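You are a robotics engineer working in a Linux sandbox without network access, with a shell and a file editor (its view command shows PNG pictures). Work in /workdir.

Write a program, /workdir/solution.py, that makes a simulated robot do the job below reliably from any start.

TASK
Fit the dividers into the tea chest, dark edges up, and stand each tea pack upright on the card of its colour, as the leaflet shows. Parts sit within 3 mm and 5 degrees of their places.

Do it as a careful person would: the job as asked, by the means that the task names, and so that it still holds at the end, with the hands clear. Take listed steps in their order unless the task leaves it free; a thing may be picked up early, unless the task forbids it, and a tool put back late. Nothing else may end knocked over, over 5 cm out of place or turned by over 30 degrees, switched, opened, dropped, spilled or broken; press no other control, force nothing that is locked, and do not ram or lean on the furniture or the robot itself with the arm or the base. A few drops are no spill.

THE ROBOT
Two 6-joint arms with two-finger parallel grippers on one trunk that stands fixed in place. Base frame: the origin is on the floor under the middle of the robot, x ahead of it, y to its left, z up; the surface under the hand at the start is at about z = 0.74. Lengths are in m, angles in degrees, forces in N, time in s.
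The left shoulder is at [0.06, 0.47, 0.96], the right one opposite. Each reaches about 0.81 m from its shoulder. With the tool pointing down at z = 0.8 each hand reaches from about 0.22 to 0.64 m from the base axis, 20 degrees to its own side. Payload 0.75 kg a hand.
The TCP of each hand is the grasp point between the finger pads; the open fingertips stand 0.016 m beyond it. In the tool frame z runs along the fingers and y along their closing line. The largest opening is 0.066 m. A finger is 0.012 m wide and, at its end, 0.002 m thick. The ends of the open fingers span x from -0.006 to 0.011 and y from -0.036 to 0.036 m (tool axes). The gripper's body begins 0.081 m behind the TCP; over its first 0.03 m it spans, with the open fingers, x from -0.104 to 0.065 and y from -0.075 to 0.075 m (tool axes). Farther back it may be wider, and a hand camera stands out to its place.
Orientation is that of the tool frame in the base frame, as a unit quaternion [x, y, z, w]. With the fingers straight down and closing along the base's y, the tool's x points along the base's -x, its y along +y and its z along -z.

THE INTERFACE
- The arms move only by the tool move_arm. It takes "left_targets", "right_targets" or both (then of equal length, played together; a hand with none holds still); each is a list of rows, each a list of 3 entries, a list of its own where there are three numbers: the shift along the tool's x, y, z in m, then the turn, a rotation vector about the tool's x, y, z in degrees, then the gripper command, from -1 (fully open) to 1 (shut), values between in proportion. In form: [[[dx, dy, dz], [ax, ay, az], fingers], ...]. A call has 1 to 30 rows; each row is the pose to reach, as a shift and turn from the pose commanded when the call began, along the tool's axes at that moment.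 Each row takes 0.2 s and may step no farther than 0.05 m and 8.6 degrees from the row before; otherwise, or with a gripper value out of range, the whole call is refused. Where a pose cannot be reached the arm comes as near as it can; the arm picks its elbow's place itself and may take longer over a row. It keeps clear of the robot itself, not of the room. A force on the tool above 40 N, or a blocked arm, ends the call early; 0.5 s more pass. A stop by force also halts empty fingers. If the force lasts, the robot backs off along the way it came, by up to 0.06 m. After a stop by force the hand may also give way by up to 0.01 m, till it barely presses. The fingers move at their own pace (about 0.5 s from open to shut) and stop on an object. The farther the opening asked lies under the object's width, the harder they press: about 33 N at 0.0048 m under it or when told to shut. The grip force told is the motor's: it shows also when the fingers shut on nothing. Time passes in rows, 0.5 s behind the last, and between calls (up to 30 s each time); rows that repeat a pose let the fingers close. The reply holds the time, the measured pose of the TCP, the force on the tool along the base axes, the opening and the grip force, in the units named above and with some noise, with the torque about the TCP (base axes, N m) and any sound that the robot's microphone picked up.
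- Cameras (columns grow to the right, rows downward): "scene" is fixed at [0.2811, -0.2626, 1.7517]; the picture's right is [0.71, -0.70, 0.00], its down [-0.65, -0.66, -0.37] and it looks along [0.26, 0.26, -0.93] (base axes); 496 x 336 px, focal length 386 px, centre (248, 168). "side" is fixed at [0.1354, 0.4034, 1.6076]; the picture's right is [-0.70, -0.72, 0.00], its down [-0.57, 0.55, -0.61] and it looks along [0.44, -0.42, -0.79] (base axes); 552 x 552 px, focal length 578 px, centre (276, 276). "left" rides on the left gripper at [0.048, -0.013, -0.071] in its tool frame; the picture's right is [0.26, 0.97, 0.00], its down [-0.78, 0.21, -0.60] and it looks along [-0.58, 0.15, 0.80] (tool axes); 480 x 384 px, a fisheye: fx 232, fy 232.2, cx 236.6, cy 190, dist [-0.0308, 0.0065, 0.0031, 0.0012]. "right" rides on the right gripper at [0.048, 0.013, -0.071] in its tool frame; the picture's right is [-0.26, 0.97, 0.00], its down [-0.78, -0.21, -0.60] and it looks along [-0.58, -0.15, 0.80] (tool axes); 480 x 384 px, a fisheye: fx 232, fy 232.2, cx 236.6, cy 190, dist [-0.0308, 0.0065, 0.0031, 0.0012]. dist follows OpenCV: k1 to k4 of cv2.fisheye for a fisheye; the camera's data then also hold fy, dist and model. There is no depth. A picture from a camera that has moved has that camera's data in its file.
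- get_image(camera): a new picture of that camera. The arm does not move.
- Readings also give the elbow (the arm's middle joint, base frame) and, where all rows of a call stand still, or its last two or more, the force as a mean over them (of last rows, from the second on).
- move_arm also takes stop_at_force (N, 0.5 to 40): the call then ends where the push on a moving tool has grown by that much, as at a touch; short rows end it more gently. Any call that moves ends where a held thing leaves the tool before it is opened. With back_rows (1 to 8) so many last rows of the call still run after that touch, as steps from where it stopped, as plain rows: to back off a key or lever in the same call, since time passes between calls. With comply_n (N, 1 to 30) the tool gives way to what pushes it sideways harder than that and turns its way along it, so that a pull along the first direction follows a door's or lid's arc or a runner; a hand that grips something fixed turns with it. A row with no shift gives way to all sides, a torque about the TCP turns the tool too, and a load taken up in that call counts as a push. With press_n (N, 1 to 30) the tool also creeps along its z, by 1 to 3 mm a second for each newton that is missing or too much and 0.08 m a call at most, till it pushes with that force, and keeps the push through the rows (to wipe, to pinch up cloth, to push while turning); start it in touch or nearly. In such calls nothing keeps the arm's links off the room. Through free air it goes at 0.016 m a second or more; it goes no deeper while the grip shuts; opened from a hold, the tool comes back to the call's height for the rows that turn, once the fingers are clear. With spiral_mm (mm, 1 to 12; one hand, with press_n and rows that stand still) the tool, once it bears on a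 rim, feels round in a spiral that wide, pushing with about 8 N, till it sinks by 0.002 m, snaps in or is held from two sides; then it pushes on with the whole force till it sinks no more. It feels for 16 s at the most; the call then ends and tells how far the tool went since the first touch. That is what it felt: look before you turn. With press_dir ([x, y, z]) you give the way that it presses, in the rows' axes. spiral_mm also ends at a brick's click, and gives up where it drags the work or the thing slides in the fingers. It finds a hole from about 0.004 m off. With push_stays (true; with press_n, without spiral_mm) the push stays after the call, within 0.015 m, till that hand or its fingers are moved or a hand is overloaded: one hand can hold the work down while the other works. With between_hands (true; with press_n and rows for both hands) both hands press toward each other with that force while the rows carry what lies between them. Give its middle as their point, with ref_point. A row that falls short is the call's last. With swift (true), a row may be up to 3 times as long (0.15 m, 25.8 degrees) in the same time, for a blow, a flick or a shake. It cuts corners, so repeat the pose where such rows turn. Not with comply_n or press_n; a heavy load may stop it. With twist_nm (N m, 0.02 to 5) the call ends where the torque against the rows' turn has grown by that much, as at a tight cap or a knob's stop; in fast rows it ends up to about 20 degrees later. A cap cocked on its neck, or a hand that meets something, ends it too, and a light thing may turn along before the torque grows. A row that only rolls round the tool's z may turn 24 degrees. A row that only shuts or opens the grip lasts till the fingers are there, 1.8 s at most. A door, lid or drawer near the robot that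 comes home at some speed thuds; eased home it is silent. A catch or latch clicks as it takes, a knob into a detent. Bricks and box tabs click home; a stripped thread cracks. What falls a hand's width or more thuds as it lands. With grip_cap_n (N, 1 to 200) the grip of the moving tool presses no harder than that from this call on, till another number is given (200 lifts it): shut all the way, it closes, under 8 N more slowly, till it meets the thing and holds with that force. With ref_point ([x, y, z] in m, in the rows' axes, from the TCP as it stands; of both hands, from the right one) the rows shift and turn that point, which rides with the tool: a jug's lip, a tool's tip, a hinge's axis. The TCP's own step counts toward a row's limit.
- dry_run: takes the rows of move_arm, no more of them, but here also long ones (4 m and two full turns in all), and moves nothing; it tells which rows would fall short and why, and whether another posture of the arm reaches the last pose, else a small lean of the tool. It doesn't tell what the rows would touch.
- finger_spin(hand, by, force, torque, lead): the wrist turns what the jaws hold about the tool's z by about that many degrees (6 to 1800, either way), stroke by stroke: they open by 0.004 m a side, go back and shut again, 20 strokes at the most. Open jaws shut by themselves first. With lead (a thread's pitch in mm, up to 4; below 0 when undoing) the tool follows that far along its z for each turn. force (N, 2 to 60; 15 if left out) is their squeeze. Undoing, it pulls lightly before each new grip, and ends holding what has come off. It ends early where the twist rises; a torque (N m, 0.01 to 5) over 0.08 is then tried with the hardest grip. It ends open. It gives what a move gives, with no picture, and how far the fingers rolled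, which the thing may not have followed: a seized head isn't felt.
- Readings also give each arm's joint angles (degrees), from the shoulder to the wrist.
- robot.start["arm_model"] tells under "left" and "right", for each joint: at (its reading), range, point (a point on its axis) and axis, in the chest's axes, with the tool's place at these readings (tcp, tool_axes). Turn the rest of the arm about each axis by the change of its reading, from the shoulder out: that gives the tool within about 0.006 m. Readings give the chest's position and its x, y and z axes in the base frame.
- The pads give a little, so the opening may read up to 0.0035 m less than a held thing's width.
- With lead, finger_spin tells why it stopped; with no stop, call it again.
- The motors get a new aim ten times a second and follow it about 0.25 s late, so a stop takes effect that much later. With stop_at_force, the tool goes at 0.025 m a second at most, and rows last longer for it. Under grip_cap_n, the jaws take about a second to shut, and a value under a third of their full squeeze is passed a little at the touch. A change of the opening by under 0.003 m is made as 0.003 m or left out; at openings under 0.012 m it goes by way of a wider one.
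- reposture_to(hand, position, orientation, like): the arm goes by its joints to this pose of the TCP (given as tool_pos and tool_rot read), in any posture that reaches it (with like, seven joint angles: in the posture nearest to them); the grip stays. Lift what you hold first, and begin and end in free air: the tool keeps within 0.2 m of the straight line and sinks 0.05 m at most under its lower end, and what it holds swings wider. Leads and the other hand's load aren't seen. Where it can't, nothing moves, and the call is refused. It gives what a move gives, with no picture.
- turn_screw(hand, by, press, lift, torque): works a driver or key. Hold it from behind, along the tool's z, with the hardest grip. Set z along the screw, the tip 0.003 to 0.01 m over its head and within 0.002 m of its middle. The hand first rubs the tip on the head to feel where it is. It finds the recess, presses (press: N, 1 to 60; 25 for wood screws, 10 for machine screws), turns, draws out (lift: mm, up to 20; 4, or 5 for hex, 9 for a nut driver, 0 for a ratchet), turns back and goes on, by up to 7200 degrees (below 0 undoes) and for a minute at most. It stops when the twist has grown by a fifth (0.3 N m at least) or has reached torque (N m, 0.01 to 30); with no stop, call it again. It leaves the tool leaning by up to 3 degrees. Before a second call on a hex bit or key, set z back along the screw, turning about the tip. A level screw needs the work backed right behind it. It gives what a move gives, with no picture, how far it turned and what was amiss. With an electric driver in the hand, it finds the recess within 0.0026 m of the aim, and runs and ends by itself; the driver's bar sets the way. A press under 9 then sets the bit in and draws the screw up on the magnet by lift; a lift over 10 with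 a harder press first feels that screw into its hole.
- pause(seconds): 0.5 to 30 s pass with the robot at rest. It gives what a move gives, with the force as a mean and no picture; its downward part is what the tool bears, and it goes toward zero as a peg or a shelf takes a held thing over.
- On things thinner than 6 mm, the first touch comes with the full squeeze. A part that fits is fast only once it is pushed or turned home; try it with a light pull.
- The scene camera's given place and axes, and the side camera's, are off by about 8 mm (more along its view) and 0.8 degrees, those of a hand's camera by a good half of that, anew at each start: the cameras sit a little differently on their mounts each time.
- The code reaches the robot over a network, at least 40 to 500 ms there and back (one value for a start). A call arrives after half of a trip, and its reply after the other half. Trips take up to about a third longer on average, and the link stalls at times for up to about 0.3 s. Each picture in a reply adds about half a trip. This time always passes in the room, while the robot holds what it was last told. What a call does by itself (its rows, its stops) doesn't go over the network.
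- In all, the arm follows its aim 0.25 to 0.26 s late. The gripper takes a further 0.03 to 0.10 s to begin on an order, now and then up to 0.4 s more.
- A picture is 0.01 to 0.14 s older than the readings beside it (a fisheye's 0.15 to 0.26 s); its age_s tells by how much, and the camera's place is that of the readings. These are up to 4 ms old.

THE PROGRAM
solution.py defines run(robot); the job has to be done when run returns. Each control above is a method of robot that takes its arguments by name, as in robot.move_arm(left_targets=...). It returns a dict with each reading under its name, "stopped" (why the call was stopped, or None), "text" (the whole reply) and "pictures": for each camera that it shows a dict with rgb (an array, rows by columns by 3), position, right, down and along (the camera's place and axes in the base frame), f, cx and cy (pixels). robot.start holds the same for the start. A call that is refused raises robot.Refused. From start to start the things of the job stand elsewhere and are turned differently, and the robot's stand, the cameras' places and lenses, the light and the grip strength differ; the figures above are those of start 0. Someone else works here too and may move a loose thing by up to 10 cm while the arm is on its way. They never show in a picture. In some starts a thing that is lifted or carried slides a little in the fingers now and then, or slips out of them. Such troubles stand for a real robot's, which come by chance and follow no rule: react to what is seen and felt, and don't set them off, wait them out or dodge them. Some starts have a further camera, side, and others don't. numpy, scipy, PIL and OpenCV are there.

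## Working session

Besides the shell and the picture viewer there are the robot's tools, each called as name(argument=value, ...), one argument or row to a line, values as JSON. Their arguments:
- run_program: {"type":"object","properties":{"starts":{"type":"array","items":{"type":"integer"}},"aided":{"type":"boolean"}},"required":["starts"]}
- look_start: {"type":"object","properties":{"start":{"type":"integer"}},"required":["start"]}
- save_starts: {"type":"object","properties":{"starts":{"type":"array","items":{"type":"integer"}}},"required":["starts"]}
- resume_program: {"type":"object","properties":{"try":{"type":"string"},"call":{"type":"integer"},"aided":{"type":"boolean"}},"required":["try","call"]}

Start 0 reads:
time: 0.0
left_tool_pos: [0.3717, 0.1908, 0.9994]
left_tool_rot: [0.0, 1.0, 0.006, -0.008]
left_ft_force: [0.1, 0.0, -0.2]
left_ft_torque: [0.03, -0.01, 0.0]
left_width: 0.0661
left_grip_force: 0.0
left_joint angles: [41.8, 12.9, 0.0, 84.8, 0.1, 83.5, 41.8]
left_elbow: [0.1531, 0.387, 1.239]
right_tool_pos: [0.3146, -0.1615, 1.0836]
right_tool_rot: [-0.002, 1.0, -0.009, -0.006]
right_ft_force: [-0.1, 0.5, 0.1]
right_ft_torque: [-0.02, 0.0, 0.01]
right_width: 0.0661
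right_grip_force: 0.1
right_joint angles: [50.5, 9.1, 0.0, 73.9, 0.0, 98.2, 50.2]
right_elbow: [0.1279, -0.3881, 1.247]
chest position: [0.0, 0.0001, 0.9599]
chest axes: [[1.0, 0.0, 0.0], [0.0, 1.0, 0.0], [0.0, 0.0, 1.0]]
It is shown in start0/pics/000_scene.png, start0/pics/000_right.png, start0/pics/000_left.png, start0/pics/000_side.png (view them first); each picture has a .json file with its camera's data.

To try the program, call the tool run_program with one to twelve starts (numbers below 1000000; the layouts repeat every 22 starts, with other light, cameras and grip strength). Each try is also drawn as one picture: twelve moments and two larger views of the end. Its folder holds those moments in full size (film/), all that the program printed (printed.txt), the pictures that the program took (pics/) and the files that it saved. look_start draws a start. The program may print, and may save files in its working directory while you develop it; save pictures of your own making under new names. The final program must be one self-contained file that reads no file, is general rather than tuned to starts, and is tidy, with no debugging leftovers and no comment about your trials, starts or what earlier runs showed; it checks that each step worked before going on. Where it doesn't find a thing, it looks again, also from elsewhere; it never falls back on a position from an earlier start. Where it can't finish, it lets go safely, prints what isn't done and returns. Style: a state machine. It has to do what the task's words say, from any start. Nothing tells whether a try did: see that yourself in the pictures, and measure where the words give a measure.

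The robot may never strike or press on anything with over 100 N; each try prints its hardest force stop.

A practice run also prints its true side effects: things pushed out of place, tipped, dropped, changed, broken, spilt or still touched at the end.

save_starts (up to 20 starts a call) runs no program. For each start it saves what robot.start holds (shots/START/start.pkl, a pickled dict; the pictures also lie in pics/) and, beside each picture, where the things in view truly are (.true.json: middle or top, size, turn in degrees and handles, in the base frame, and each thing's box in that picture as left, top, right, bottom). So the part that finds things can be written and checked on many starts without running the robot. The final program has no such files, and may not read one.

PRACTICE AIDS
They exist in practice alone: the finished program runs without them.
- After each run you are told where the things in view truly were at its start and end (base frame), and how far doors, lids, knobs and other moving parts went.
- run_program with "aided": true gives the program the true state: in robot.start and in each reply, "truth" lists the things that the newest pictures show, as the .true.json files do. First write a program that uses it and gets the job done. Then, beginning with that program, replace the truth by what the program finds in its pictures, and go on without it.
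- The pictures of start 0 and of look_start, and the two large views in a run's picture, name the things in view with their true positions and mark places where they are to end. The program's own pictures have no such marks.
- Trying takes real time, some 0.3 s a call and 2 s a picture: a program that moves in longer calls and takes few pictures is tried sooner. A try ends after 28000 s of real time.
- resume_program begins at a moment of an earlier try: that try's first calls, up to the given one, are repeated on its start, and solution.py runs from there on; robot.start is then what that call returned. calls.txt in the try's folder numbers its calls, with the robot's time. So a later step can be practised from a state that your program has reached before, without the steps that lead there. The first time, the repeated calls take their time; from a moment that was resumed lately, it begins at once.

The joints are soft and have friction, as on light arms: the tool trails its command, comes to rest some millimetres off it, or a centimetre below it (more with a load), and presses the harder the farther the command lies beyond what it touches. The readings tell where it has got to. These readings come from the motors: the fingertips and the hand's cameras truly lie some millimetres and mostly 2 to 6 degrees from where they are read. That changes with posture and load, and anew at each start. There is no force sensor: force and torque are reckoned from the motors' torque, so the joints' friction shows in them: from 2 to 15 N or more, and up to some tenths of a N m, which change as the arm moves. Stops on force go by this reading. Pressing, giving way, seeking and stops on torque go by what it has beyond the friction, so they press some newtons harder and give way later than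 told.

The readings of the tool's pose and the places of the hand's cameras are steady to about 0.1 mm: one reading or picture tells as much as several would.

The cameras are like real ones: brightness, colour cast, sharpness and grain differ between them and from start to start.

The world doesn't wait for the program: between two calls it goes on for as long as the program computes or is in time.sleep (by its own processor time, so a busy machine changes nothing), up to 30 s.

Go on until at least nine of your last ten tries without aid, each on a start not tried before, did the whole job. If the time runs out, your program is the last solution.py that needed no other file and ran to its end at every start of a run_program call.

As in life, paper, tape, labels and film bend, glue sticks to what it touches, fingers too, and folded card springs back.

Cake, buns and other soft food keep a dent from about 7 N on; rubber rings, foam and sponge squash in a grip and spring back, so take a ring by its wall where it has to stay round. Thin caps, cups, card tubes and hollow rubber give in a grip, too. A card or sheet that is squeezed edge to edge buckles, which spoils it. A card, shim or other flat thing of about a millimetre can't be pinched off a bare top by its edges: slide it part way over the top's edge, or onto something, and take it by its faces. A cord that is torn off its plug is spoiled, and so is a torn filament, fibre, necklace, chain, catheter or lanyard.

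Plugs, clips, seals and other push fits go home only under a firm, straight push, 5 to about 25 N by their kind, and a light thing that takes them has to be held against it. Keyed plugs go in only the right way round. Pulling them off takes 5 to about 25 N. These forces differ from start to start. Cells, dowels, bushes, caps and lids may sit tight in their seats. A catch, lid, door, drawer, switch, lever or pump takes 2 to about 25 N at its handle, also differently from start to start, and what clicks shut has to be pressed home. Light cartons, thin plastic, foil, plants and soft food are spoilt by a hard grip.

```bash
cd /workdir; ls -laR . | head -60; for f in start0/pics/*.json; do echo $f; cat $f; echo; done; nproc; free -g; python3 -V
```

```text
.:
total 16
drwxr-xr-x  4 agent agent 4096 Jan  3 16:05 .
drwxr-xr-x 22 root  root  4096 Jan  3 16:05 ..
drwxr-xr-x  2 agent agent 4096 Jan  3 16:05 pics
drwxr-xr-x  3 agent agent 4096 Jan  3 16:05 start0

./pics:
total 8
drwxr-xr-x 2 agent agent 4096 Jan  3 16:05 .
drwxr-xr-x 4 agent agent 4096 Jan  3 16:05 ..

./start0:
total 12
drwxr-xr-x 3 agent agent 4096 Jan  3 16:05 .
drwxr-xr-x 4 agent agent 4096 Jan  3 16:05 ..
drwxr-xr-x 2 agent agent 4096 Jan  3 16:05 pics

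./start0/pics:
total 1364
drwxr-xr-x 2 agent agent   4096 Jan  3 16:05 .
drwxr-xr-x 3 agent agent   4096 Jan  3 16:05 ..
-rw-r--r-- 1 agent agent    273 Jan  1  1970 000_left.json
-rw-r--r-- 1 agent agent 279984 Jan  1  1970 000_left.png
-rw-r--r-- 1 agent agent    275 Jan  1  1970 000_right.json
-rw-r--r-- 1 agent agent 285752 Jan  1  1970 000_right.png
-rw-r--r-- 1 agent agent    198 Jan  1  1970 000_scene.json
-rw-r--r-- 1 agent agent 321239 Jan  1  1970 000_scene.png
-rw-r--r-- 1 agent agent    198 Jan  1  1970 000_side.json
-rw-r--r-- 1 agent agent 477451 Jan  1  1970 000_side.png
start0/pics/000_left.json
{"position": [0.3252, 0.1766, 1.0708], "right": [-0.2549, 0.9669, 0.0138], "down": [0.7849, 0.1985, 0.587], "along": [0.5648, 0.1605, -0.8095], "f": 232.0, "cx": 236.6, "cy": 190.0, "fy": 232.2, "dist": [-0.0308, 0.0065, 0.0031, 0.0012], "model": "fisheye", "age_s": 0.178}
start0/pics/000_right.json
{"position": [0.2669, -0.1487, 1.156], "right": [0.2533, 0.9672, -0.0222], "down": [0.784, -0.1918, 0.5904], "along": [0.5666, -0.1669, -0.8069], "f": 232.0, "cx": 236.6, "cy": 190.0, "fy": 232.2, "dist": [-0.0308, 0.0065, 0.0031, 0.0012], "model": "fisheye", "age_s": 0.212}
start0/pics/000_scene.json
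{"position": [0.2811, -0.2626, 1.7517], "right": [0.7108, -0.7034, 0.0], "down": [-0.6548, -0.6617, -0.3654], "along": [0.257, 0.2597, -0.9309], "f": 385.7, "cx": 248.0, "cy": 168.0, "age_s": 0.094}
start0/pics/000_side.json
{"position": [0.1354, 0.4034, 1.6076], "right": [-0.6974, -0.7167, 0.0], "down": [-0.569, 0.5536, -0.6081], "along": [0.4358, -0.4241, -0.7939], "f": 577.7, "cx": 276.0, "cy": 276.0, "age_s": 0.067}
2
               total        used        free      shared  buff/cache   available
Mem:               3           0           3           0           0           3
Swap:              0           0           0
Python 3.13.15
```

View /workdir/start0/pics/000_scene.png

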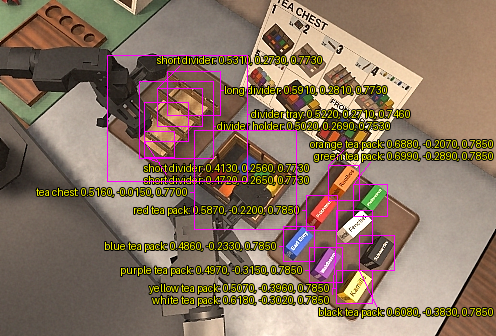

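View /workdir/start0/pics/000_side.png

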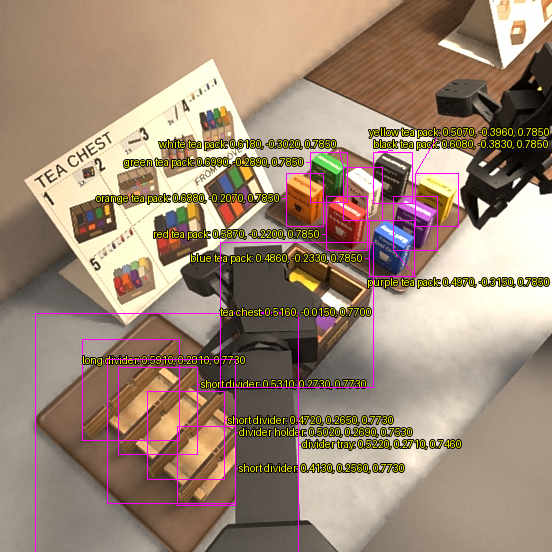

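View /workdir/start0/pics/000_left.png

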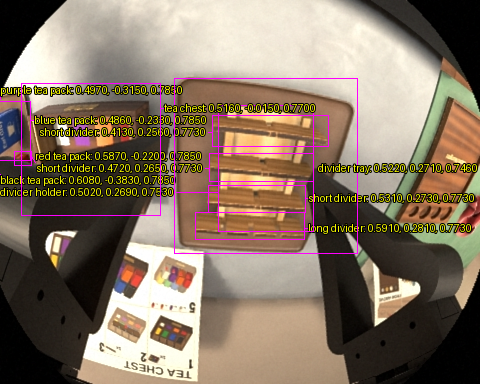

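View /workdir/start0/pics/000_right.png

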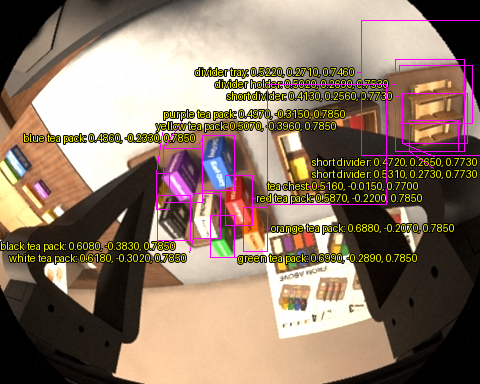

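save_starts(
  starts=[0,1,2,3,4,5,6,7,8,9,10,11],
)

```text
shots/0: start.pkl, pics/000_scene.true.json, pics/000_right.true.json, pics/000_left.true.json, pics/000_side.true.json
shots/1: start.pkl, pics/000_scene.true.json, pics/000_right.true.json, pics/000_left.true.json, pics/000_side.true.json
shots/2: start.pkl, pics/000_scene.true.json, pics/000_right.true.json, pics/000_left.true.json, pics/000_side.true.json
shots/3: start.pkl, pics/000_scene.true.json, pics/000_right.true.json, pics/000_left.true.json, pics/000_side.true.json
shots/4: start.pkl, pics/000_scene.true.json, pics/000_right.true.json, pics/000_left.true.json, pics/000_side.true.json
shots/5: start.pkl, pics/000_scene.true.json, pics/000_right.true.json, pics/000_left.true.json, pics/000_side.true.json
shots/6: start.pkl, pics/000_scene.true.json, pics/000_right.true.json, pics/000_left.true.json, pics/000_side.true.json
shots/7: start.pkl, pics/000_scene.true.json, pics/000_right.true.json, pics/000_left.true.json, pics/000_side.true.json
shots/8: start.pkl, pics/000_scene.true.json, pics/000_right.true.json, pics/000_left.true.json, pics/000_side.true.json
shots/9: start.pkl, pics/000_scene.true.json, pics/000_right.true.json, pics/000_left.true.json, pics/000_side.true.json
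shots/10: start.pkl, pics/000_scene.true.json, pics/000_right.true.json, pics/000_left.true.json, pics/000_side.true.json
shots/11: start.pkl, pics/000_scene.true.json, pics/000_right.true.json, pics/000_left.true.json, pics/000_side.true.json
```

```bash
cd /workdir; ls -R shots/0 shots/1; cat shots/0/pics/000_scene.true.json; echo; cat shots/0/pics/000_left.true.json; python3 -c "
import pickle
s=pickle.load(open('shots/0/start.pkl','rb'))
for k,v in s.items():
    if k=='pictures':
        for c,p in v.items(): print(c,{a:(b if a!='rgb' else b.shape) for a,b in p.items()})
    else: print(k,v)
"; pip list 2>/dev/null; which gcc g++ cc
```

```text
shots/0:
pics
start.pkl

shots/0/pics:
000_left.json
000_left.png
000_left.true.json
000_right.json
000_right.png
000_right.true.json
000_scene.json
000_scene.png
000_scene.true.json
000_side.json
000_side.png
000_side.true.json

shots/1:
pics
start.pkl

shots/1/pics:
000_left.json
000_left.png
000_left.true.json
000_right.json
000_right.png
000_right.true.json
000_scene.json
000_scene.png
000_scene.true.json
000_side.json
000_side.png
000_side.true.json
{"time_s": 0.0, "things": [{"name": "long divider", "centre": [0.591, 0.281, 0.773], "size": [0.191, 0.008, 0.046], "yaw": -82.0, "tilt": 0, "foot_top_z": [0.75, 0.796], "box": [167, 71, 220, 115]}, {"name": "short divider", "centre": [0.413, 0.256, 0.773], "size": [0.155, 0.008, 0.046], "yaw": -82.0, "tilt": 0, "foot_top_z": [0.75, 0.796], "box": [144, 131, 174, 157]}, {"name": "short divider", "centre": [0.472, 0.265, 0.773], "size": [0.155, 0.008, 0.046], "yaw": -82.0, "tilt": 0, "foot_top_z": [0.75, 0.796], "box": [144, 102, 188, 141]}, {"name": "short divider", "centre": [0.531, 0.273, 0.773], "size": [0.155, 0.008, 0.046], "yaw": -82.0, "tilt": 0, "foot_top_z": [0.75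, 0.796], "box": [157, 88, 202, 126]}, {"name": "black tea pack", "centre": [0.608, -0.383, 0.785], "size": [0.035, 0.065, 0.082], "yaw": -82.0, "tilt": 0, "foot_top_z": [0.744, 0.826], "box": [359, 235, 394, 270]}, {"name": "blue tea pack", "centre": [0.486, -0.233, 0.785], "size": [0.035, 0.065, 0.082], "yaw": -86.0, "tilt": 0, "foot_top_z": [0.744, 0.826], "box": [283, 226, 314, 261]}, {"name": "green tea pack", "centre": [0.699, -0.289, 0.785], "size": [0.035, 0.065, 0.082], "yaw": -86.0, "tilt": 0, "foot_top_z": [0.744, 0.826], "box": [353, 184, 387, 216]}, {"name": "yellow tea pack", "centre": [0.507, -0.396, 0.785], "size": [0.035, 0.065, 0.082], "yaw": -83.0, "tilt": 0, "foot_top_z": [0.744, 0.826], "box": [336, 270, 372, 303]}, {"name": "red tea pack", "centre": [0.587, -0.22, 0.785], "size": [0.035, 0.065, 0.082], "yaw": -85.0, "tilt": 0, "foot_top_z": [0.744, 0.826], "box": [306, 195, 337, 230]}, {"name": "orange tea pack", "centre": [0.688, -0.207, 0.785], "size": [0.035, 0.065, 0.082], "yaw": -84.0, "tilt": 0, "foot_top_z": [0.744, 0.826], "box": [328, 165, 359, 200]}, {"name": "purple tea pack", "centre": [0.497, -0.315, 0.785], "size": [0.035, 0.065, 0.082], "yaw": -81.0, "tilt": 0, "foot_top_z": [0.744, 0.826], "box": [309, 247, 342, 282]}, {"name": "white tea pack", "centre": [0.618, -0.302, 0.785], "size": [0.035, 0.065, 0.082], "yaw": -94.0, "tilt": 0, "foot_top_z": [0.744, 0.826], "box": [336, 210, 372, 243]}, {"name": "divider holder", "centre": [0.502, 0.269, 0.753], "size": [0.12, 0.22, 0.018], "yaw": -82.0, "tilt": 0, "foot_top_z": [0.744, 0.762], "box": [139, 81, 213, 158]}, {"name": "divider tray", "centre": [0.522, 0.271, 0.746], "size": [0.27, 0.335, 0.012], "yaw": -82.0, "tilt": 0, "foot_top_z": [0.74, 0.752], "box": [107, 55, 247, 181]}, {"name":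 "tea chest", "centre": [0.516, -0.015, 0.77], "size": [0.208, 0.172, 0.06], "yaw": -83.0, "tilt": 0, "foot_top_z": [0.74, 0.8], "box": [194, 130, 296, 229]}]}
{"time_s": 0.0, "things": [{"name": "long divider", "centre": [0.591, 0.281, 0.773], "size": [0.191, 0.008, 0.046], "yaw": -82.0, "tilt": 0, "foot_top_z": [0.75, 0.796], "box": [195, 212, 304, 239]}, {"name": "short divider", "centre": [0.413, 0.256, 0.773], "size": [0.155, 0.008, 0.046], "yaw": -82.0, "tilt": 0, "foot_top_z": [0.75, 0.796], "box": [212, 115, 328, 146]}, {"name": "short divider", "centre": [0.472, 0.265, 0.773], "size": [0.155, 0.008, 0.046], "yaw": -82.0, "tilt": 0, "foot_top_z": [0.75, 0.796], "box": [209, 153, 313, 181]}, {"name": "short divider", "centre": [0.531, 0.273, 0.773], "size": [0.155, 0.008, 0.046], "yaw": -82.0, "tilt": 0, "foot_top_z": [0.75, 0.796], "box": [208, 185, 305, 212]}, {"name": "black tea pack", "centre": [0.608, -0.383, 0.785], "size": [0.035, 0.065, 0.082], "yaw": -82.0, "tilt": 0, "foot_top_z": [0.744, 0.826], "box": [-21, 150, -6, 171]}, {"name": "blue tea pack", "centre": [0.486, -0.233, 0.785], "size": [0.035, 0.065, 0.082], "yaw": -86.0, "tilt": 0, "foot_top_z": [0.744, 0.826], "box": [-20, 101, 30, 160]}, {"name": "green tea pack", "centre": [0.699, -0.289, 0.785], "size": [0.035, 0.065, 0.082], "yaw": -86.0, "tilt": 0, "foot_top_z": [0.744, 0.826]}, {"name": "yellow tea pack", "centre": [0.507, -0.396, 0.785], "size": [0.035, 0.065, 0.082], "yaw": -83.0, "tilt": 0, "foot_top_z": [0.744, 0.826]}, {"name": "red tea pack", "centre": [0.587, -0.22, 0.785], "size": [0.035, 0.065, 0.082], "yaw": -85.0, "tilt": 0, "foot_top_z": [0.744, 0.826], "box": [14, 151, 31, 165]}, {"name": "orange tea pack", "centre": [0.688, -0.207, 0.785], "size": [0.035, 0.065, 0.082], "yaw":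 -84.0, "tilt": 0, "foot_top_z": [0.744, 0.826]}, {"name": "purple tea pack", "centre": [0.497, -0.315, 0.785], "size": [0.035, 0.065, 0.082], "yaw": -81.0, "tilt": 0, "foot_top_z": [0.744, 0.826], "box": [-20, 109, -2, 154]}, {"name": "white tea pack", "centre": [0.618, -0.302, 0.785], "size": [0.035, 0.065, 0.082], "yaw": -94.0, "tilt": 0, "foot_top_z": [0.744, 0.826]}, {"name": "divider holder", "centre": [0.502, 0.269, 0.753], "size": [0.12, 0.22, 0.018], "yaw": -82.0, "tilt": 0, "foot_top_z": [0.744, 0.762], "box": [218, 105, 313, 231]}, {"name": "divider tray", "centre": [0.522, 0.271, 0.746], "size": [0.27, 0.335, 0.012], "yaw": -82.0, "tilt": 0, "foot_top_z": [0.74, 0.752], "box": [174, 78, 357, 253]}, {"name": "tea chest", "centre": [0.516, -0.015, 0.77], "size": [0.208, 0.172, 0.06], "yaw": -83.0, "tilt": 0, "foot_top_z": [0.74, 0.8], "box": [21, 83, 160, 215]}]}stopped None
text time: 0.0
left_tool_pos: [0.3717, 0.1908, 0.9994]
left_tool_rot: [0.0, 1.0, 0.006, -0.008]
left_ft_force: [0.1, 0.0, -0.2]
left_ft_torque: [0.03, -0.01, 0.0]
left_width: 0.0661
left_grip_force: 0.0
left_joint angles: [41.8, 12.9, 0.0, 84.8, 0.1, 83.5, 41.8]
left_elbow: [0.1531, 0.387, 1.239]
right_tool_pos: [0.3146, -0.1615, 1.0836]
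right_tool_rot: [-0.002, 1.0, -0.009, -0.006]
right_ft_force: [-0.1, 0.5, 0.1]
right_ft_torque: [-0.02, 0.0, 0.01]
right_width: 0.0661
right_grip_force: 0.1
right_joint angles: [50.5, 9.1, 0.0, 73.9, 0.0, 98.2, 50.2]
right_elbow: [0.1279, -0.3881, 1.247]
chest position: [0.0, 0.0001, 0.9599]
chest axes: [[1.0, 0.0, 0.0], [0.0, 1.0, 0.0], [0.0, 0.0, 1.0]]
time 0.0
left_tool_pos [0.3717, 0.1908, 0.9994]
left_tool_rot [0.0, 1.0, 0.006, -0.008]
left_ft_force [0.1, 0.0, -0.2]
left_ft_torque [0.03, -0.01, 0.0]
left_width 0.0661
left_grip_force 0.0
left_joint angles [41.8, 12.9, 0.0, 84.8, 0.1, 83.5, 41.8]
left_elbow [0.1531, 0.387, 1.239]
right_tool_pos [0.3146, -0.1615, 1.0836]
right_tool_rot [-0.002, 1.0, -0.009, -0.006]
right_ft_force [-0.1, 0.5, 0.1]
right_ft_torque [-0.02, 0.0, 0.01]
right_width 0.0661
right_grip_force 0.1
right_joint angles [50.5, 9.1, 0.0, 73.9, 0.0, 98.2, 50.2]
right_elbow [0.1279, -0.3881, 1.247]
chest position [0.0, 0.0001, 0.9599]
chest axes [[1.0, 0.0, 0.0], [0.0, 1.0, 0.0], [0.0, 0.0, 1.0]]
scene {'position': array([ 0.2811, -0.2626,  1.7517]), 'right': array([ 0.7108, -0.7034,  0.    ]), 'down': array([-0.6548, -0.6617, -0.3654]), 'along': array([ 0.257 ,  0.2597, -0.9309]), 'f': 385.7, 'cx': 248.0, 'cy': 168.0, 'age_s': 0.094, 'rgb': (336, 496, 3)}
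right {'position': array([ 0.2669, -0.1487,  1.156 ]), 'right': array([ 0.2533,  0.9672, -0.0222]), 'down': array([ 0.784 , -0.1918,  0.5904]), 'along': array([ 0.5666, -0.1669, -0.8069]), 'f': 232.0, 'cx': 236.6, 'cy': 190.0, 'fy': 232.2, 'dist': array([-0.0308,  0.0065,  0.0031,  0.0012]), 'model': 'fisheye', 'age_s': 0.212, 'rgb': (384, 480, 3)}
left {'position': array([0.3252, 0.1766, 1.0708]), 'right': array([-0.2549,  0.9669,  0.0138]), 'down': array([0.7849, 0.1985, 0.587 ]), 'along': array([ 0.5648,  0.1605, -0.8095]), 'f': 232.0, 'cx': 236.6, 'cy': 190.0, 'fy': 232.2, 'dist': array([-0.0308,  0.0065,  0.0031,  0.0012]), 'model': 'fisheye', 'age_s': 0.178, 'rgb': (384, 480, 3)}
side {'position': array([0.1354, 0.4034, 1.6076]), 'right': array([-0.6974, -0.7167,  0.    ]), 'down': array([-0.569 ,  0.5536, -0.6081]), 'along': array([ 0.4358, -0.4241, -0.7939]), 'f': 577.7, 'cx': 276.0, 'cy': 276.0, 'age_s': 0.067, 'rgb': (552, 552, 3)}
arm_model {'left': {'at': [41.84, 12.9, 0.0, 84.79, 0.05, 83.49, 41.8], 'range': [[-175.0, 175.0], [-104.0, 70.0], [0.0, 0.0], [2.0, 178.0], [-175.0, 175.0], [-105.0, 126.0], [-175.0, 175.0]], 'point': [[0.06, 0.47, -0.0481], [0.06, 0.47, 0.0], [0.06, 0.47, 0.0], [0.1531, 0.3866, 0.2791], [0.3008, 0.2544, 0.2524], [0.3747, 0.1883, 0.239], [0.373, 0.1897, 0.1343]], 'axis': [[0.0, 0.0, -1.0], [0.667, 0.7451, 0.0], [0.0, 0.0, 0.0], [0.667, 0.7451, 0.0], [-0.7384, 0.661, 0.1337], [0.6669, 0.7451, -0.0009], [0.0158, -0.013, 0.9998]], 'slides': [False, False, False, False, False, False, False], 'tcp': [0.3716, 0.1909, 0.0393], 'tool_axes': [[-0.9999, -0.0004, 0.015], [-0.0002, 0.9999, 0.013], [-0.015, 0.013, -0.9998]]}, 'right': {'at': [50.52, 9.1, 0.0, 73.93, -0.03, 98.21, 50.24], 'range': [[-175.0, 175.0], [-104.0, 70.0], [0.0, 0.0], [2.0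, 178.0], [-175.0, 175.0], [-105.0, 126.0], [-175.0, 175.0]], 'point': [[0.06, -0.47, -0.048], [0.06, -0.47, 0.0], [0.06, -0.47, 0.0], [0.1275, -0.388, 0.2868], [0.2538, -0.2347, 0.3111], [0.3169, -0.1581, 0.3232], [0.3155, -0.1599, 0.2185]], 'axis': [[0.0, 0.0, 1.0], [-0.7719, 0.6358, 0.0], [0.0, 0.0, 0.0], [-0.7719, 0.6358, 0.0], [0.6311, 0.7662, 0.1213], [-0.7719, 0.6358, -0.0006], [-0.0133, -0.0171, -0.9998]], 'slides': [False, False, False, False, False, False, False], 'tcp': [0.3143, -0.1615, 0.1235], 'tool_axes': [[-0.9999, -0.004, 0.0126], [-0.0042, 0.9998, -0.017], [-0.0126, -0.0171, -0.9998]]}}which: no gcc in (/usr/local/sbin:/usr/local/bin:/usr/sbin:/usr/bin:/sbin:/bin)
which: no g++ in (/usr/local/sbin:/usr/local/bin:/usr/sbin:/usr/bin:/sbin:/bin)
which: no cc in (/usr/local/sbin:/usr/local/bin:/usr/sbin:/usr/bin:/sbin:/bin)
```

save_starts(
  starts=[12,13,14,15,16,17,18,19,20,21],
)

```text
shots/12: start.pkl, pics/000_scene.true.json, pics/000_right.true.json, pics/000_left.true.json, pics/000_side.true.json
shots/13: start.pkl, pics/000_scene.true.json, pics/000_right.true.json, pics/000_left.true.json, pics/000_side.true.json
shots/14: start.pkl, pics/000_scene.true.json, pics/000_right.true.json, pics/000_left.true.json, pics/000_side.true.json
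shots/15: start.pkl, pics/000_scene.true.json, pics/000_right.true.json, pics/000_left.true.json, pics/000_side.true.json
shots/16: start.pkl, pics/000_scene.true.json, pics/000_right.true.json, pics/000_left.true.json, pics/000_side.true.json
shots/17: start.pkl, pics/000_scene.true.json, pics/000_right.true.json, pics/000_left.true.json, pics/000_side.true.json
shots/18: start.pkl, pics/000_scene.true.json, pics/000_right.true.json, pics/000_left.true.json, pics/000_side.true.json
shots/19: start.pkl, pics/000_scene.true.json, pics/000_right.true.json, pics/000_left.true.json, pics/000_side.true.json
shots/20: start.pkl, pics/000_scene.true.json, pics/000_right.true.json, pics/000_left.true.json, pics/000_side.true.json
shots/21: start.pkl, pics/000_scene.true.json, pics/000_right.true.json, pics/000_left.true.json, pics/000_side.true.json
```

```bash
cd /workdir; mkdir -p v; python3 -c "
import cv2,numpy,scipy;print(cv2.__version__,numpy.__version__,scipy.__version__)
im=cv2.imread('shots/0/pics/000_side.png')
cv2.imwrite('v/a.png',cv2.resize(im[50:340,20:300],None,fx=4,fy=4,interpolation=cv2.INTER_CUBIC))
im=cv2.imread('shots/0/pics/000_scene.png')
cv2.imwrite('v/b.png',cv2.resize(im,None,fx=3,fy=3,interpolation=cv2.INTER_CUBIC))
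"; python3 -c "import matplotlib" ; python3 -c "import torch"; python3 -c "import sklearn"; python3 -c "import numba"
```

```text
4.12.0 2.3.5 1.16.1Traceback (most recent call last):
  File "<string>", line 1, in <module>
    import matplotlib
ModuleNotFoundError: No module named 'matplotlib'
Traceback (most recent call last):
  File "<string>", line 1, in <module>
    import torch
ModuleNotFoundError: No module named 'torch'
Traceback (most recent call last):
  File "<string>", line 1, in <module>
    import sklearn
ModuleNotFoundError: No module named 'sklearn'
Traceback (most recent call last):
  File "<string>", line 1, in <module>
    import numba
ModuleNotFoundError: No module named 'numba'
```

View /workdir/v/a.png

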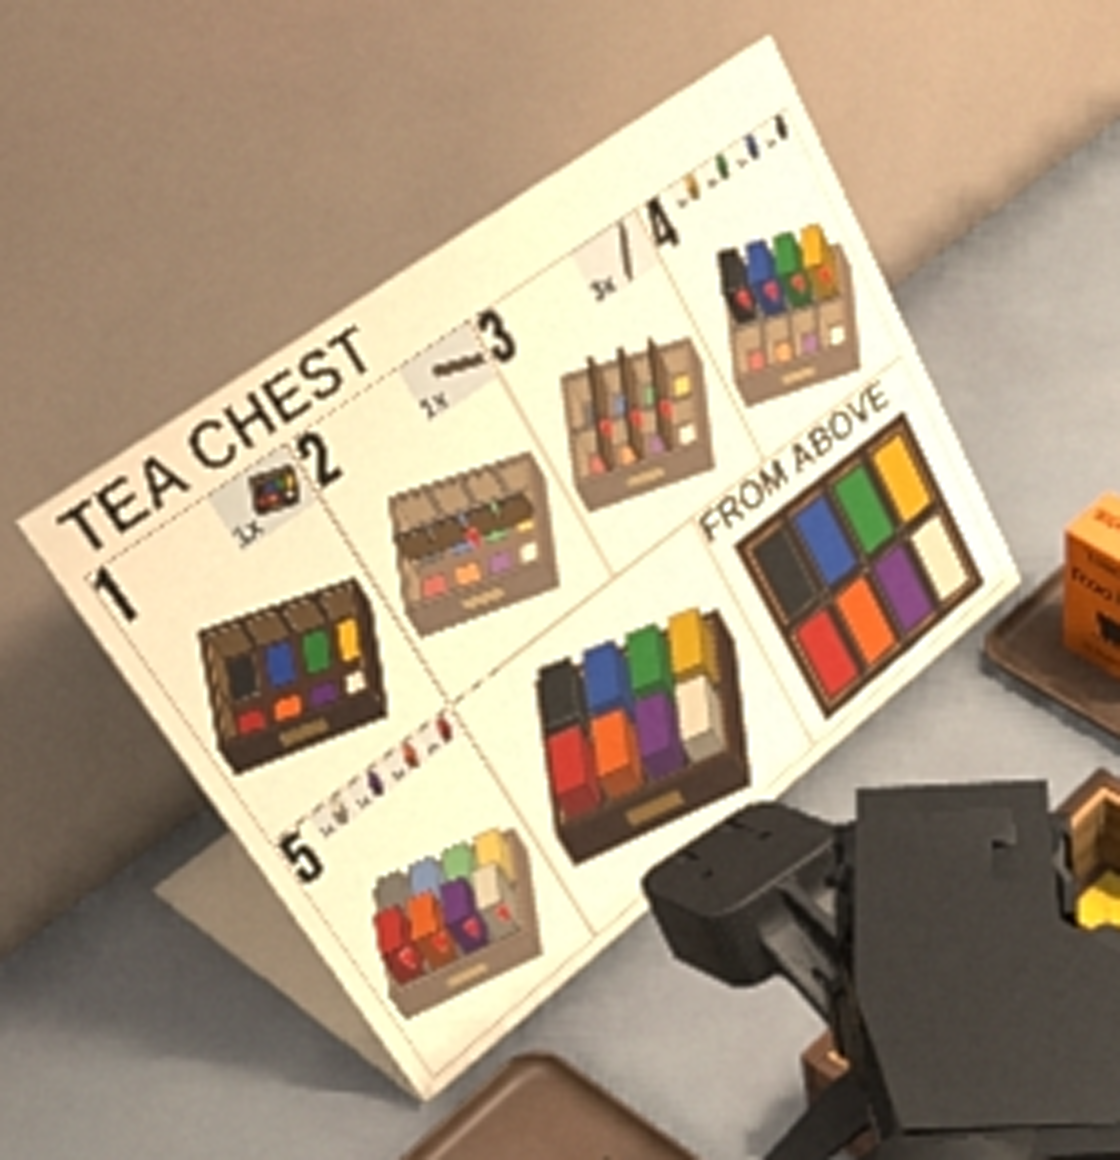

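View /workdir/v/b.png

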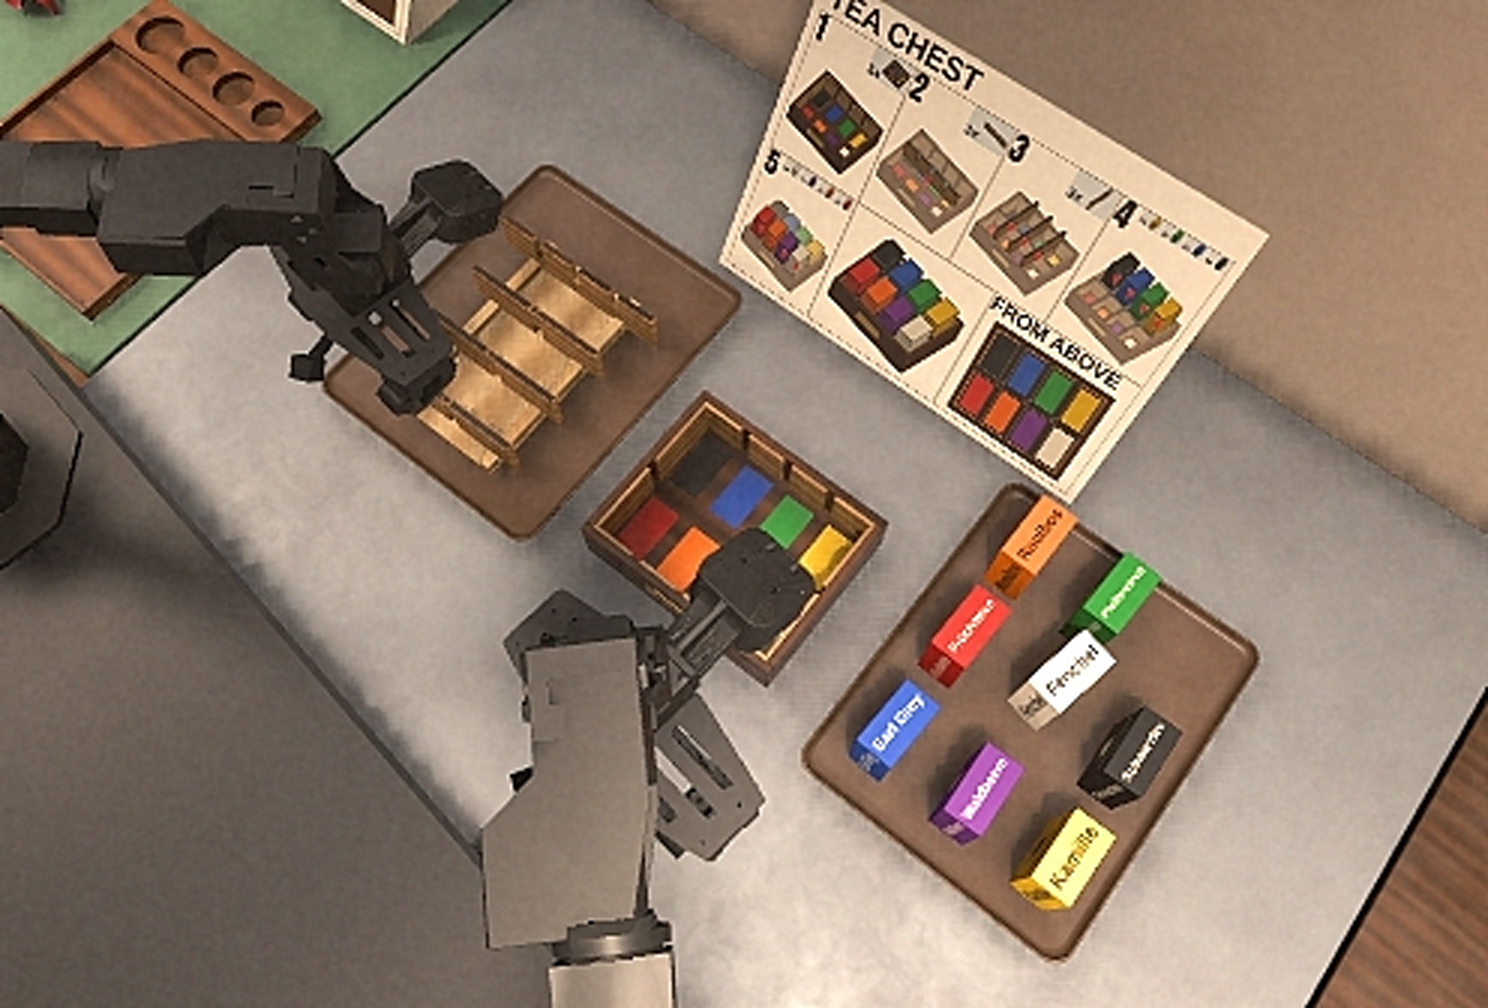

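```bash
cd /workdir; python3 -c "
import cv2,numpy as np,json,glob,pickle
for k,rng in enumerate([range(0,12),range(12,22)]):
    ims=[]
    for s in rng:
        im=cv2.imread(f'shots/{s}/pics/000_scene.png'); 
        im=cv2.resize(im,(496,336)); cv2.putText(im,str(s),(5,25),0,0.9,(0,255,255),2); ims.append(im)
    while len(ims)%3: ims.append(ims[0]*0)
    cv2.imwrite(f'v/m{k}.png',np.vstack([np.hstack(ims[i:i+3]) for i in range(0,len(ims),3)]))
for s in range(22):
    st=pickle.load(open(f'shots/{s}/start.pkl','rb'))
    T={}
    for f in glob.glob(f'shots/{s}/pics/*.true.json'):
        for t in json.load(open(f))['things']: T[(t['name'],tuple(t['centre']))]=t
    print('==',s,{c:(p['rgb'].shape[:2],p['f']) for c,p in st['pictures'].items()},st['pictures']['scene']['position'],st['left_tool_pos'],st['right_tool_pos'],st['chest position'])
    print('  ','; '.join(f\"{t['name']} {t['centre']} {t['size']} {t['yaw']}\" for k,t in sorted(T.items()) if t['name'] in ('tea chest','long divider','divider holder','red tea pack')), len(T))
"
```

```text
== 0 {'scene': ((336, 496), 385.7), 'right': ((384, 480), 232.0), 'left': ((384, 480), 232.0), 'side': ((552, 552), 577.7)} [ 0.2811 -0.2626  1.7517] [0.3717, 0.1908, 0.9994] [0.3146, -0.1615, 1.0836] [0.0, 0.0001, 0.9599]
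   divider holder [0.502, 0.269, 0.753] [0.12, 0.22, 0.018] -82.0; long divider [0.591, 0.281, 0.773] [0.191, 0.008, 0.046] -82.0; red tea pack [0.587, -0.22, 0.785] [0.035, 0.065, 0.082] -85.0; tea chest [0.516, -0.015, 0.77] [0.208, 0.172, 0.06] -83.0 15
== 1 {'scene': ((336, 496), 339.3), 'right': ((384, 480), 232.0), 'left': ((384, 480), 232.0), 'side': ((552, 552), 558.2)} [0.3117 0.2459 1.7667] [0.384, 0.1623, 0.9664] [0.3158, -0.1592, 1.0915] [0.0, 0.0001, 0.9599]
   divider holder [0.538, 0.3, 0.753] [0.12, 0.22, 0.018] -92.0; long divider [0.628, 0.297, 0.773] [0.191, 0.008, 0.046] -92.0; red tea pack [0.541, -0.208, 0.785] [0.035, 0.065, 0.082] -94.0; tea chest [0.503, 0.006, 0.77] [0.208, 0.172, 0.06] -92.0 16
== 2 {'scene': ((336, 496), 407.4), 'right': ((384, 480), 232.0), 'left': ((384, 480), 232.0), 'side': ((552, 552), 596.7)} [0.3066 0.0314 1.7917] [0.274, 0.0946, 1.0552] [0.4106, -0.3022, 0.9969] [0.0001, 0.0, 0.9599]
   divider holder [0.558, 0.21, 0.753] [0.12, 0.22, 0.018] -101.0; long divider [0.647, 0.193, 0.773] [0.191, 0.008, 0.046] -101.0; red tea pack [0.504, -0.295, 0.785] [0.035, 0.065, 0.082] -101.0; tea chest [0.494, -0.077, 0.77] [0.208, 0.172, 0.06] -99.0 15
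== 3 {'scene': ((336, 496), 461.6), 'right': ((384, 480), 232.0), 'left': ((384, 480), 232.0), 'side': ((552, 552), 758.3)} [ 0.2387 -0.2737  1.9333] [0.313, 0.1651, 1.0767] [0.3315, -0.7088, 0.9865] [-0.0002, 0.0, 0.9602]
   divider holder [0.463, 0.282, 0.753] [0.12, 0.22, 0.018] -76.0; long divider [0.55, 0.304, 0.773] [0.191, 0.008, 0.046] -76.0; red tea pack [0.609, -0.225, 0.785] [0.035, 0.065, 0.082] -79.0 16
== 4 {'scene': ((336, 496), 437.0), 'right': ((384, 480), 232.0), 'left': ((384, 480), 232.0), 'side': ((552, 552), 758.3)} [ 0.278  -0.3713  1.9317] [0.3255, 0.1371, 0.9898] [0.3344, -0.7094, 1.0725] [-0.0002, 0.0, 0.96]
   divider holder [0.492, 0.276, 0.753] [0.12, 0.22, 0.018] -78.0; long divider [0.58, 0.294, 0.773] [0.191, 0.008, 0.046] -78.0; red tea pack [0.601, -0.213, 0.785] [0.035, 0.065, 0.082] -83.0; tea chest [0.522, -0.01, 0.77] [0.208, 0.172, 0.06] -81.0 16
== 5 {'scene': ((336, 496), 461.6), 'right': ((384, 480), 232.0), 'left': ((384, 480), 232.0), 'side': ((552, 552), 758.3)} [0.1679 0.1393 2.1162] [0.3422, 0.0849, 1.004] [0.3964, -0.2553, 0.9913] [-0.0, -0.0, 0.96]
   divider holder [0.559, 0.245, 0.753] [0.12, 0.22, 0.018] -96.0; long divider [0.648, 0.236, 0.773] [0.191, 0.008, 0.046] -96.0; red tea pack [0.525, -0.262, 0.785] [0.035, 0.065, 0.082] -98.0; tea chest [0.502, -0.045, 0.77] [0.208, 0.172, 0.06] -96.0 16
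== 6 {'scene': ((336, 496), 430.3), 'right': ((384, 480), 232.0), 'left': ((384, 480), 232.0), 'side': ((552, 552), 758.3)} [0.2663 0.0632 1.7869] [0.3195, 0.1524, 1.03] [0.3292, -0.1272, 0.9956] [0.0001, -0.0001, 0.96]
   divider holder [0.557, 0.248, 0.753] [0.12, 0.22, 0.018] -95.0; long divider [0.647, 0.24, 0.773] [0.191, 0.008, 0.046] -95.0; red tea pack [0.532, -0.26, 0.785] [0.035, 0.065, 0.082] -97.0; tea chest [0.506, -0.044, 0.77] [0.208, 0.172, 0.06] -95.0 16
== 7 {'scene': ((336, 496), 461.6), 'right': ((384, 480), 232.0), 'left': ((384, 480), 232.0), 'side': ((552, 552), 569.9)} [ 0.1202 -0.1409  2.0917] [0.3866, 0.1547, 0.9657] [0.2776, -0.0784, 1.0577] [-0.0001, 0.0001, 0.96]
   divider holder [0.607, 0.311, 0.753] [0.12, 0.22, 0.018] -100.0; long divider [0.696, 0.295, 0.773] [0.191, 0.008, 0.046] -100.0; red tea pack [0.537, -0.192, 0.785] [0.035, 0.065, 0.082] -102.0; tea chest [0.53, 0.025, 0.77] [0.208, 0.172, 0.06] -100.0 15
== 8 {'scene': ((336, 496), 440.3), 'right': ((384, 480), 232.0), 'left': ((384, 480), 232.0), 'side': ((552, 552), 585.8)} [0.3103 0.0783 1.7861] [0.3078, 0.1759, 1.0779] [0.3136, -0.1624, 1.051] [0.0002, -0.0001, 0.9599]
   divider holder [0.523, 0.276, 0.753] [0.12, 0.22, 0.018] -93.0; long divider [0.613, 0.272, 0.773] [0.191, 0.008, 0.046] -93.0; red tea pack [0.53, -0.207, 0.785] [0.035, 0.065, 0.082] -94.0; tea chest [0.493, 0.007, 0.77] [0.208, 0.172, 0.06] -92.0 16
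== 9 {'scene': ((336, 496), 461.6), 'right': ((384, 480), 232.0), 'left': ((384, 480), 232.0), 'side': ((552, 552), 758.3)} [ 0.2834 -0.06    1.7965] [0.4191, 0.2458, 1.013] [0.3342, -0.1119, 1.0095] [0.0, 0.0001, 0.96]
   divider holder [0.545, 0.328, 0.753] [0.12, 0.22, 0.018] -94.0; long divider [0.635, 0.322, 0.773] [0.191, 0.008, 0.046] -94.0; red tea pack [0.544, -0.2, 0.785] [0.035, 0.065, 0.082] -95.0; tea chest [0.509, 0.015, 0.77] [0.208, 0.172, 0.06] -93.0 16
== 10 {'scene': ((336, 496), 461.6), 'right': ((384, 480), 232.0), 'left': ((384, 480), 232.0), 'side': ((552, 552), 569.7)} [0.5212 0.0525 1.954 ] [0.3053, 0.1799, 1.0806] [0.3383, -0.7021, 1.0061] [-0.0001, -0.0001, 0.9598]
   long divider [0.63, 0.312, 0.773] [0.191, 0.008, 0.046] -87.0; red tea pack [0.585, -0.199, 0.785] [0.035, 0.065, 0.082] -89.0; tea chest [0.53, 0.012, 0.77] [0.208, 0.172, 0.06] -87.0 16
== 11 {'scene': ((336, 496), 461.6), 'right': ((384, 480), 232.0), 'left': ((384, 480), 232.0), 'side': ((552, 552), 524.1)} [0.4807 0.0563 1.9777] [0.3085, 0.1739, 1.0867] [0.4262, -0.7574, 0.9511] [0.0002, 0.0002, 0.9601]
   long divider [0.602, 0.33, 0.773] [0.191, 0.008, 0.046] -87.0; red tea pack [0.555, -0.18, 0.785] [0.035, 0.065, 0.082] -90.0; tea chest [0.502, 0.03, 0.77] [0.208, 0.172, 0.06] -87.0 16
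== 12 {'scene': ((336, 496), 461.6), 'right': ((384, 480), 232.0), 'left': ((384, 480), 232.0), 'side': ((552, 552), 608.1)} [ 0.2821 -0.0554  1.7953] [0.3341, 0.115, 0.9869] [0.3267, -0.1322, 0.9903] [0.0, 0.0002, 0.9599]
   divider holder [0.538, 0.268, 0.753] [0.12, 0.22, 0.018] -93.0; long divider [0.628, 0.264, 0.773] [0.191, 0.008, 0.046] -93.0; red tea pack [0.531, -0.24, 0.785] [0.035, 0.065, 0.082] -95.0; tea chest [0.497, -0.025, 0.77] [0.208, 0.172, 0.06] -93.0 16
== 13 {'scene': ((336, 496), 461.6), 'right': ((384, 480), 232.0), 'left': ((384, 480), 232.0), 'side': ((552, 552), 758.3)} [ 0.3046 -0.063   1.8092] [0.3717, 0.1918, 1.012] [0.3343, -0.1116, 1.0005] [-0.0, -0.0001, 0.9599]
   divider holder [0.549, 0.326, 0.753] [0.12, 0.22, 0.018] -90.0; long divider [0.639, 0.325, 0.773] [0.191, 0.008, 0.046] -90.0; red tea pack [0.574, -0.219, 0.785] [0.035, 0.065, 0.082] -92.0; tea chest [0.529, -0.006, 0.77] [0.208, 0.172, 0.06] -90.0 16
== 14 {'scene': ((336, 496), 429.1), 'right': ((384, 480), 232.0), 'left': ((384, 480), 232.0), 'side': ((552, 552), 758.3)} [ 0.2525 -0.4179  1.9054] [0.328, 0.1335, 1.0279] [0.3082, -0.7335, 0.9866] [-0.0002, 0.0001, 0.9599]
   divider holder [0.518, 0.244, 0.753] [0.12, 0.22, 0.018] -81.0; long divider [0.607, 0.258, 0.773] [0.191, 0.008, 0.046] -81.0; red tea pack [0.621, -0.292, 0.785] [0.035, 0.065, 0.082] -83.0 16
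== 15 {'scene': ((336, 496), 354.5), 'right': ((384, 480), 232.0), 'left': ((384, 480), 232.0), 'side': ((552, 552), 592.4)} [ 0.2584 -0.2305  1.7714] [0.2727, 0.0978, 1.0611] [0.3329, -0.1151, 1.0268] [0.0002, -0.0, 0.9599]
   long divider [0.63, 0.308, 0.773] [0.191, 0.008, 0.046] -91.0; red tea pack [0.539, -0.235, 0.785] [0.035, 0.065, 0.082] -95.0; tea chest [0.505, -0.019, 0.77] [0.208, 0.172, 0.06] -93.0 14
== 16 {'scene': ((336, 496), 314.4), 'right': ((384, 480), 232.0), 'left': ((384, 480), 232.0), 'side': ((552, 552), 555.7)} [ 0.5315 -0.1755  1.8125] [0.3404, 0.0936, 1.0191] [0.3486, -0.2303, 1.0581] [-0.0, 0.0002, 0.9598]
   divider holder [0.525, 0.228, 0.753] [0.12, 0.22, 0.018] -91.0; long divider [0.615, 0.227, 0.773] [0.191, 0.008, 0.046] -91.0; red tea pack [0.54, -0.28, 0.785] [0.035, 0.065, 0.082] -93.0; tea chest [0.497, -0.067, 0.77] [0.208, 0.172, 0.06] -91.0 16
== 17 {'scene': ((336, 496), 433.6), 'right': ((384, 480), 232.0), 'left': ((384, 480), 232.0), 'side': ((552, 552), 570.7)} [ 0.5894 -0.043   1.8003] [0.3228, 0.1452, 1.057] [0.2701, -0.1024, 1.0779] [-0.0001, 0.0001, 0.9602]
   divider holder [0.612, 0.256, 0.753] [0.12, 0.22, 0.018] -106.0; long divider [0.698, 0.231, 0.773] [0.191, 0.008, 0.046] -106.0; red tea pack [0.51, -0.212, 0.785] [0.035, 0.065, 0.082] -110.0; tea chest [0.527, 0.003, 0.77] [0.208, 0.172, 0.06] -105.0 15
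== 18 {'scene': ((336, 496), 461.6), 'right': ((384, 480), 232.0), 'left': ((384, 480), 232.0), 'side': ((552, 552), 758.3)} [ 0.3203 -0.17    1.8054] [0.3323, 0.1207, 1.0222] [0.3592, -0.2122, 1.006] [-0.0, 0.0001, 0.9599]
   divider holder [0.519, 0.246, 0.753] [0.12, 0.22, 0.018] -89.0; long divider [0.609, 0.248, 0.773] [0.191, 0.008, 0.046] -89.0; red tea pack [0.551, -0.287, 0.785] [0.035, 0.065, 0.082] -92.0; tea chest [0.505, -0.074, 0.77] [0.208, 0.172, 0.06] -90.0 16
== 19 {'scene': ((336, 496), 461.6), 'right': ((384, 480), 232.0), 'left': ((384, 480), 232.0), 'side': ((552, 552), 582.5)} [ 0.2004 -0.1229  1.7584] [0.3201, 0.1505, 1.048] [0.3093, -0.1712, 1.0605] [0.0001, -0.0001, 0.96]
   divider holder [0.571, 0.295, 0.753] [0.12, 0.22, 0.018] -97.0; long divider [0.66, 0.284, 0.773] [0.191, 0.008, 0.046] -97.0; red tea pack [0.551, -0.248, 0.785] [0.035, 0.065, 0.082] -97.0; tea chest [0.524, -0.032, 0.77] [0.208, 0.172, 0.06] -95.0 16
== 20 {'scene': ((336, 496), 344.5), 'right': ((384, 480), 232.0), 'left': ((384, 480), 232.0), 'side': ((552, 552), 758.3)} [0.2944 0.2445 1.756 ] [0.2735, 0.0967, 1.0814] [0.3067, -0.1759, 1.0868] [-0.0001, -0.0, 0.9599]
   long divider [0.654, 0.265, 0.773] [0.191, 0.008, 0.046] -94.0; red tea pack [0.533, -0.247, 0.785] [0.035, 0.065, 0.082] -98.0; tea chest [0.513, -0.031, 0.77] [0.208, 0.172, 0.06] -96.0 14
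== 21 {'scene': ((336, 496), 456.9), 'right': ((384, 480), 232.0), 'left': ((384, 480), 232.0), 'side': ((552, 552), 758.3)} [0.2818 0.2779 1.9462] [0.3227, 0.7187, 0.9887] [0.3296, -0.1261, 1.0236] [-0.0001, 0.0001, 0.9601]
   long divider [0.688, 0.26, 0.773] [0.191, 0.008, 0.046] -99.0; red tea pack [0.539, -0.199, 0.785] [0.035, 0.065, 0.082] -102.0; tea chest [0.533, 0.019, 0.77] [0.208, 0.172, 0.06] -100.0 15
```

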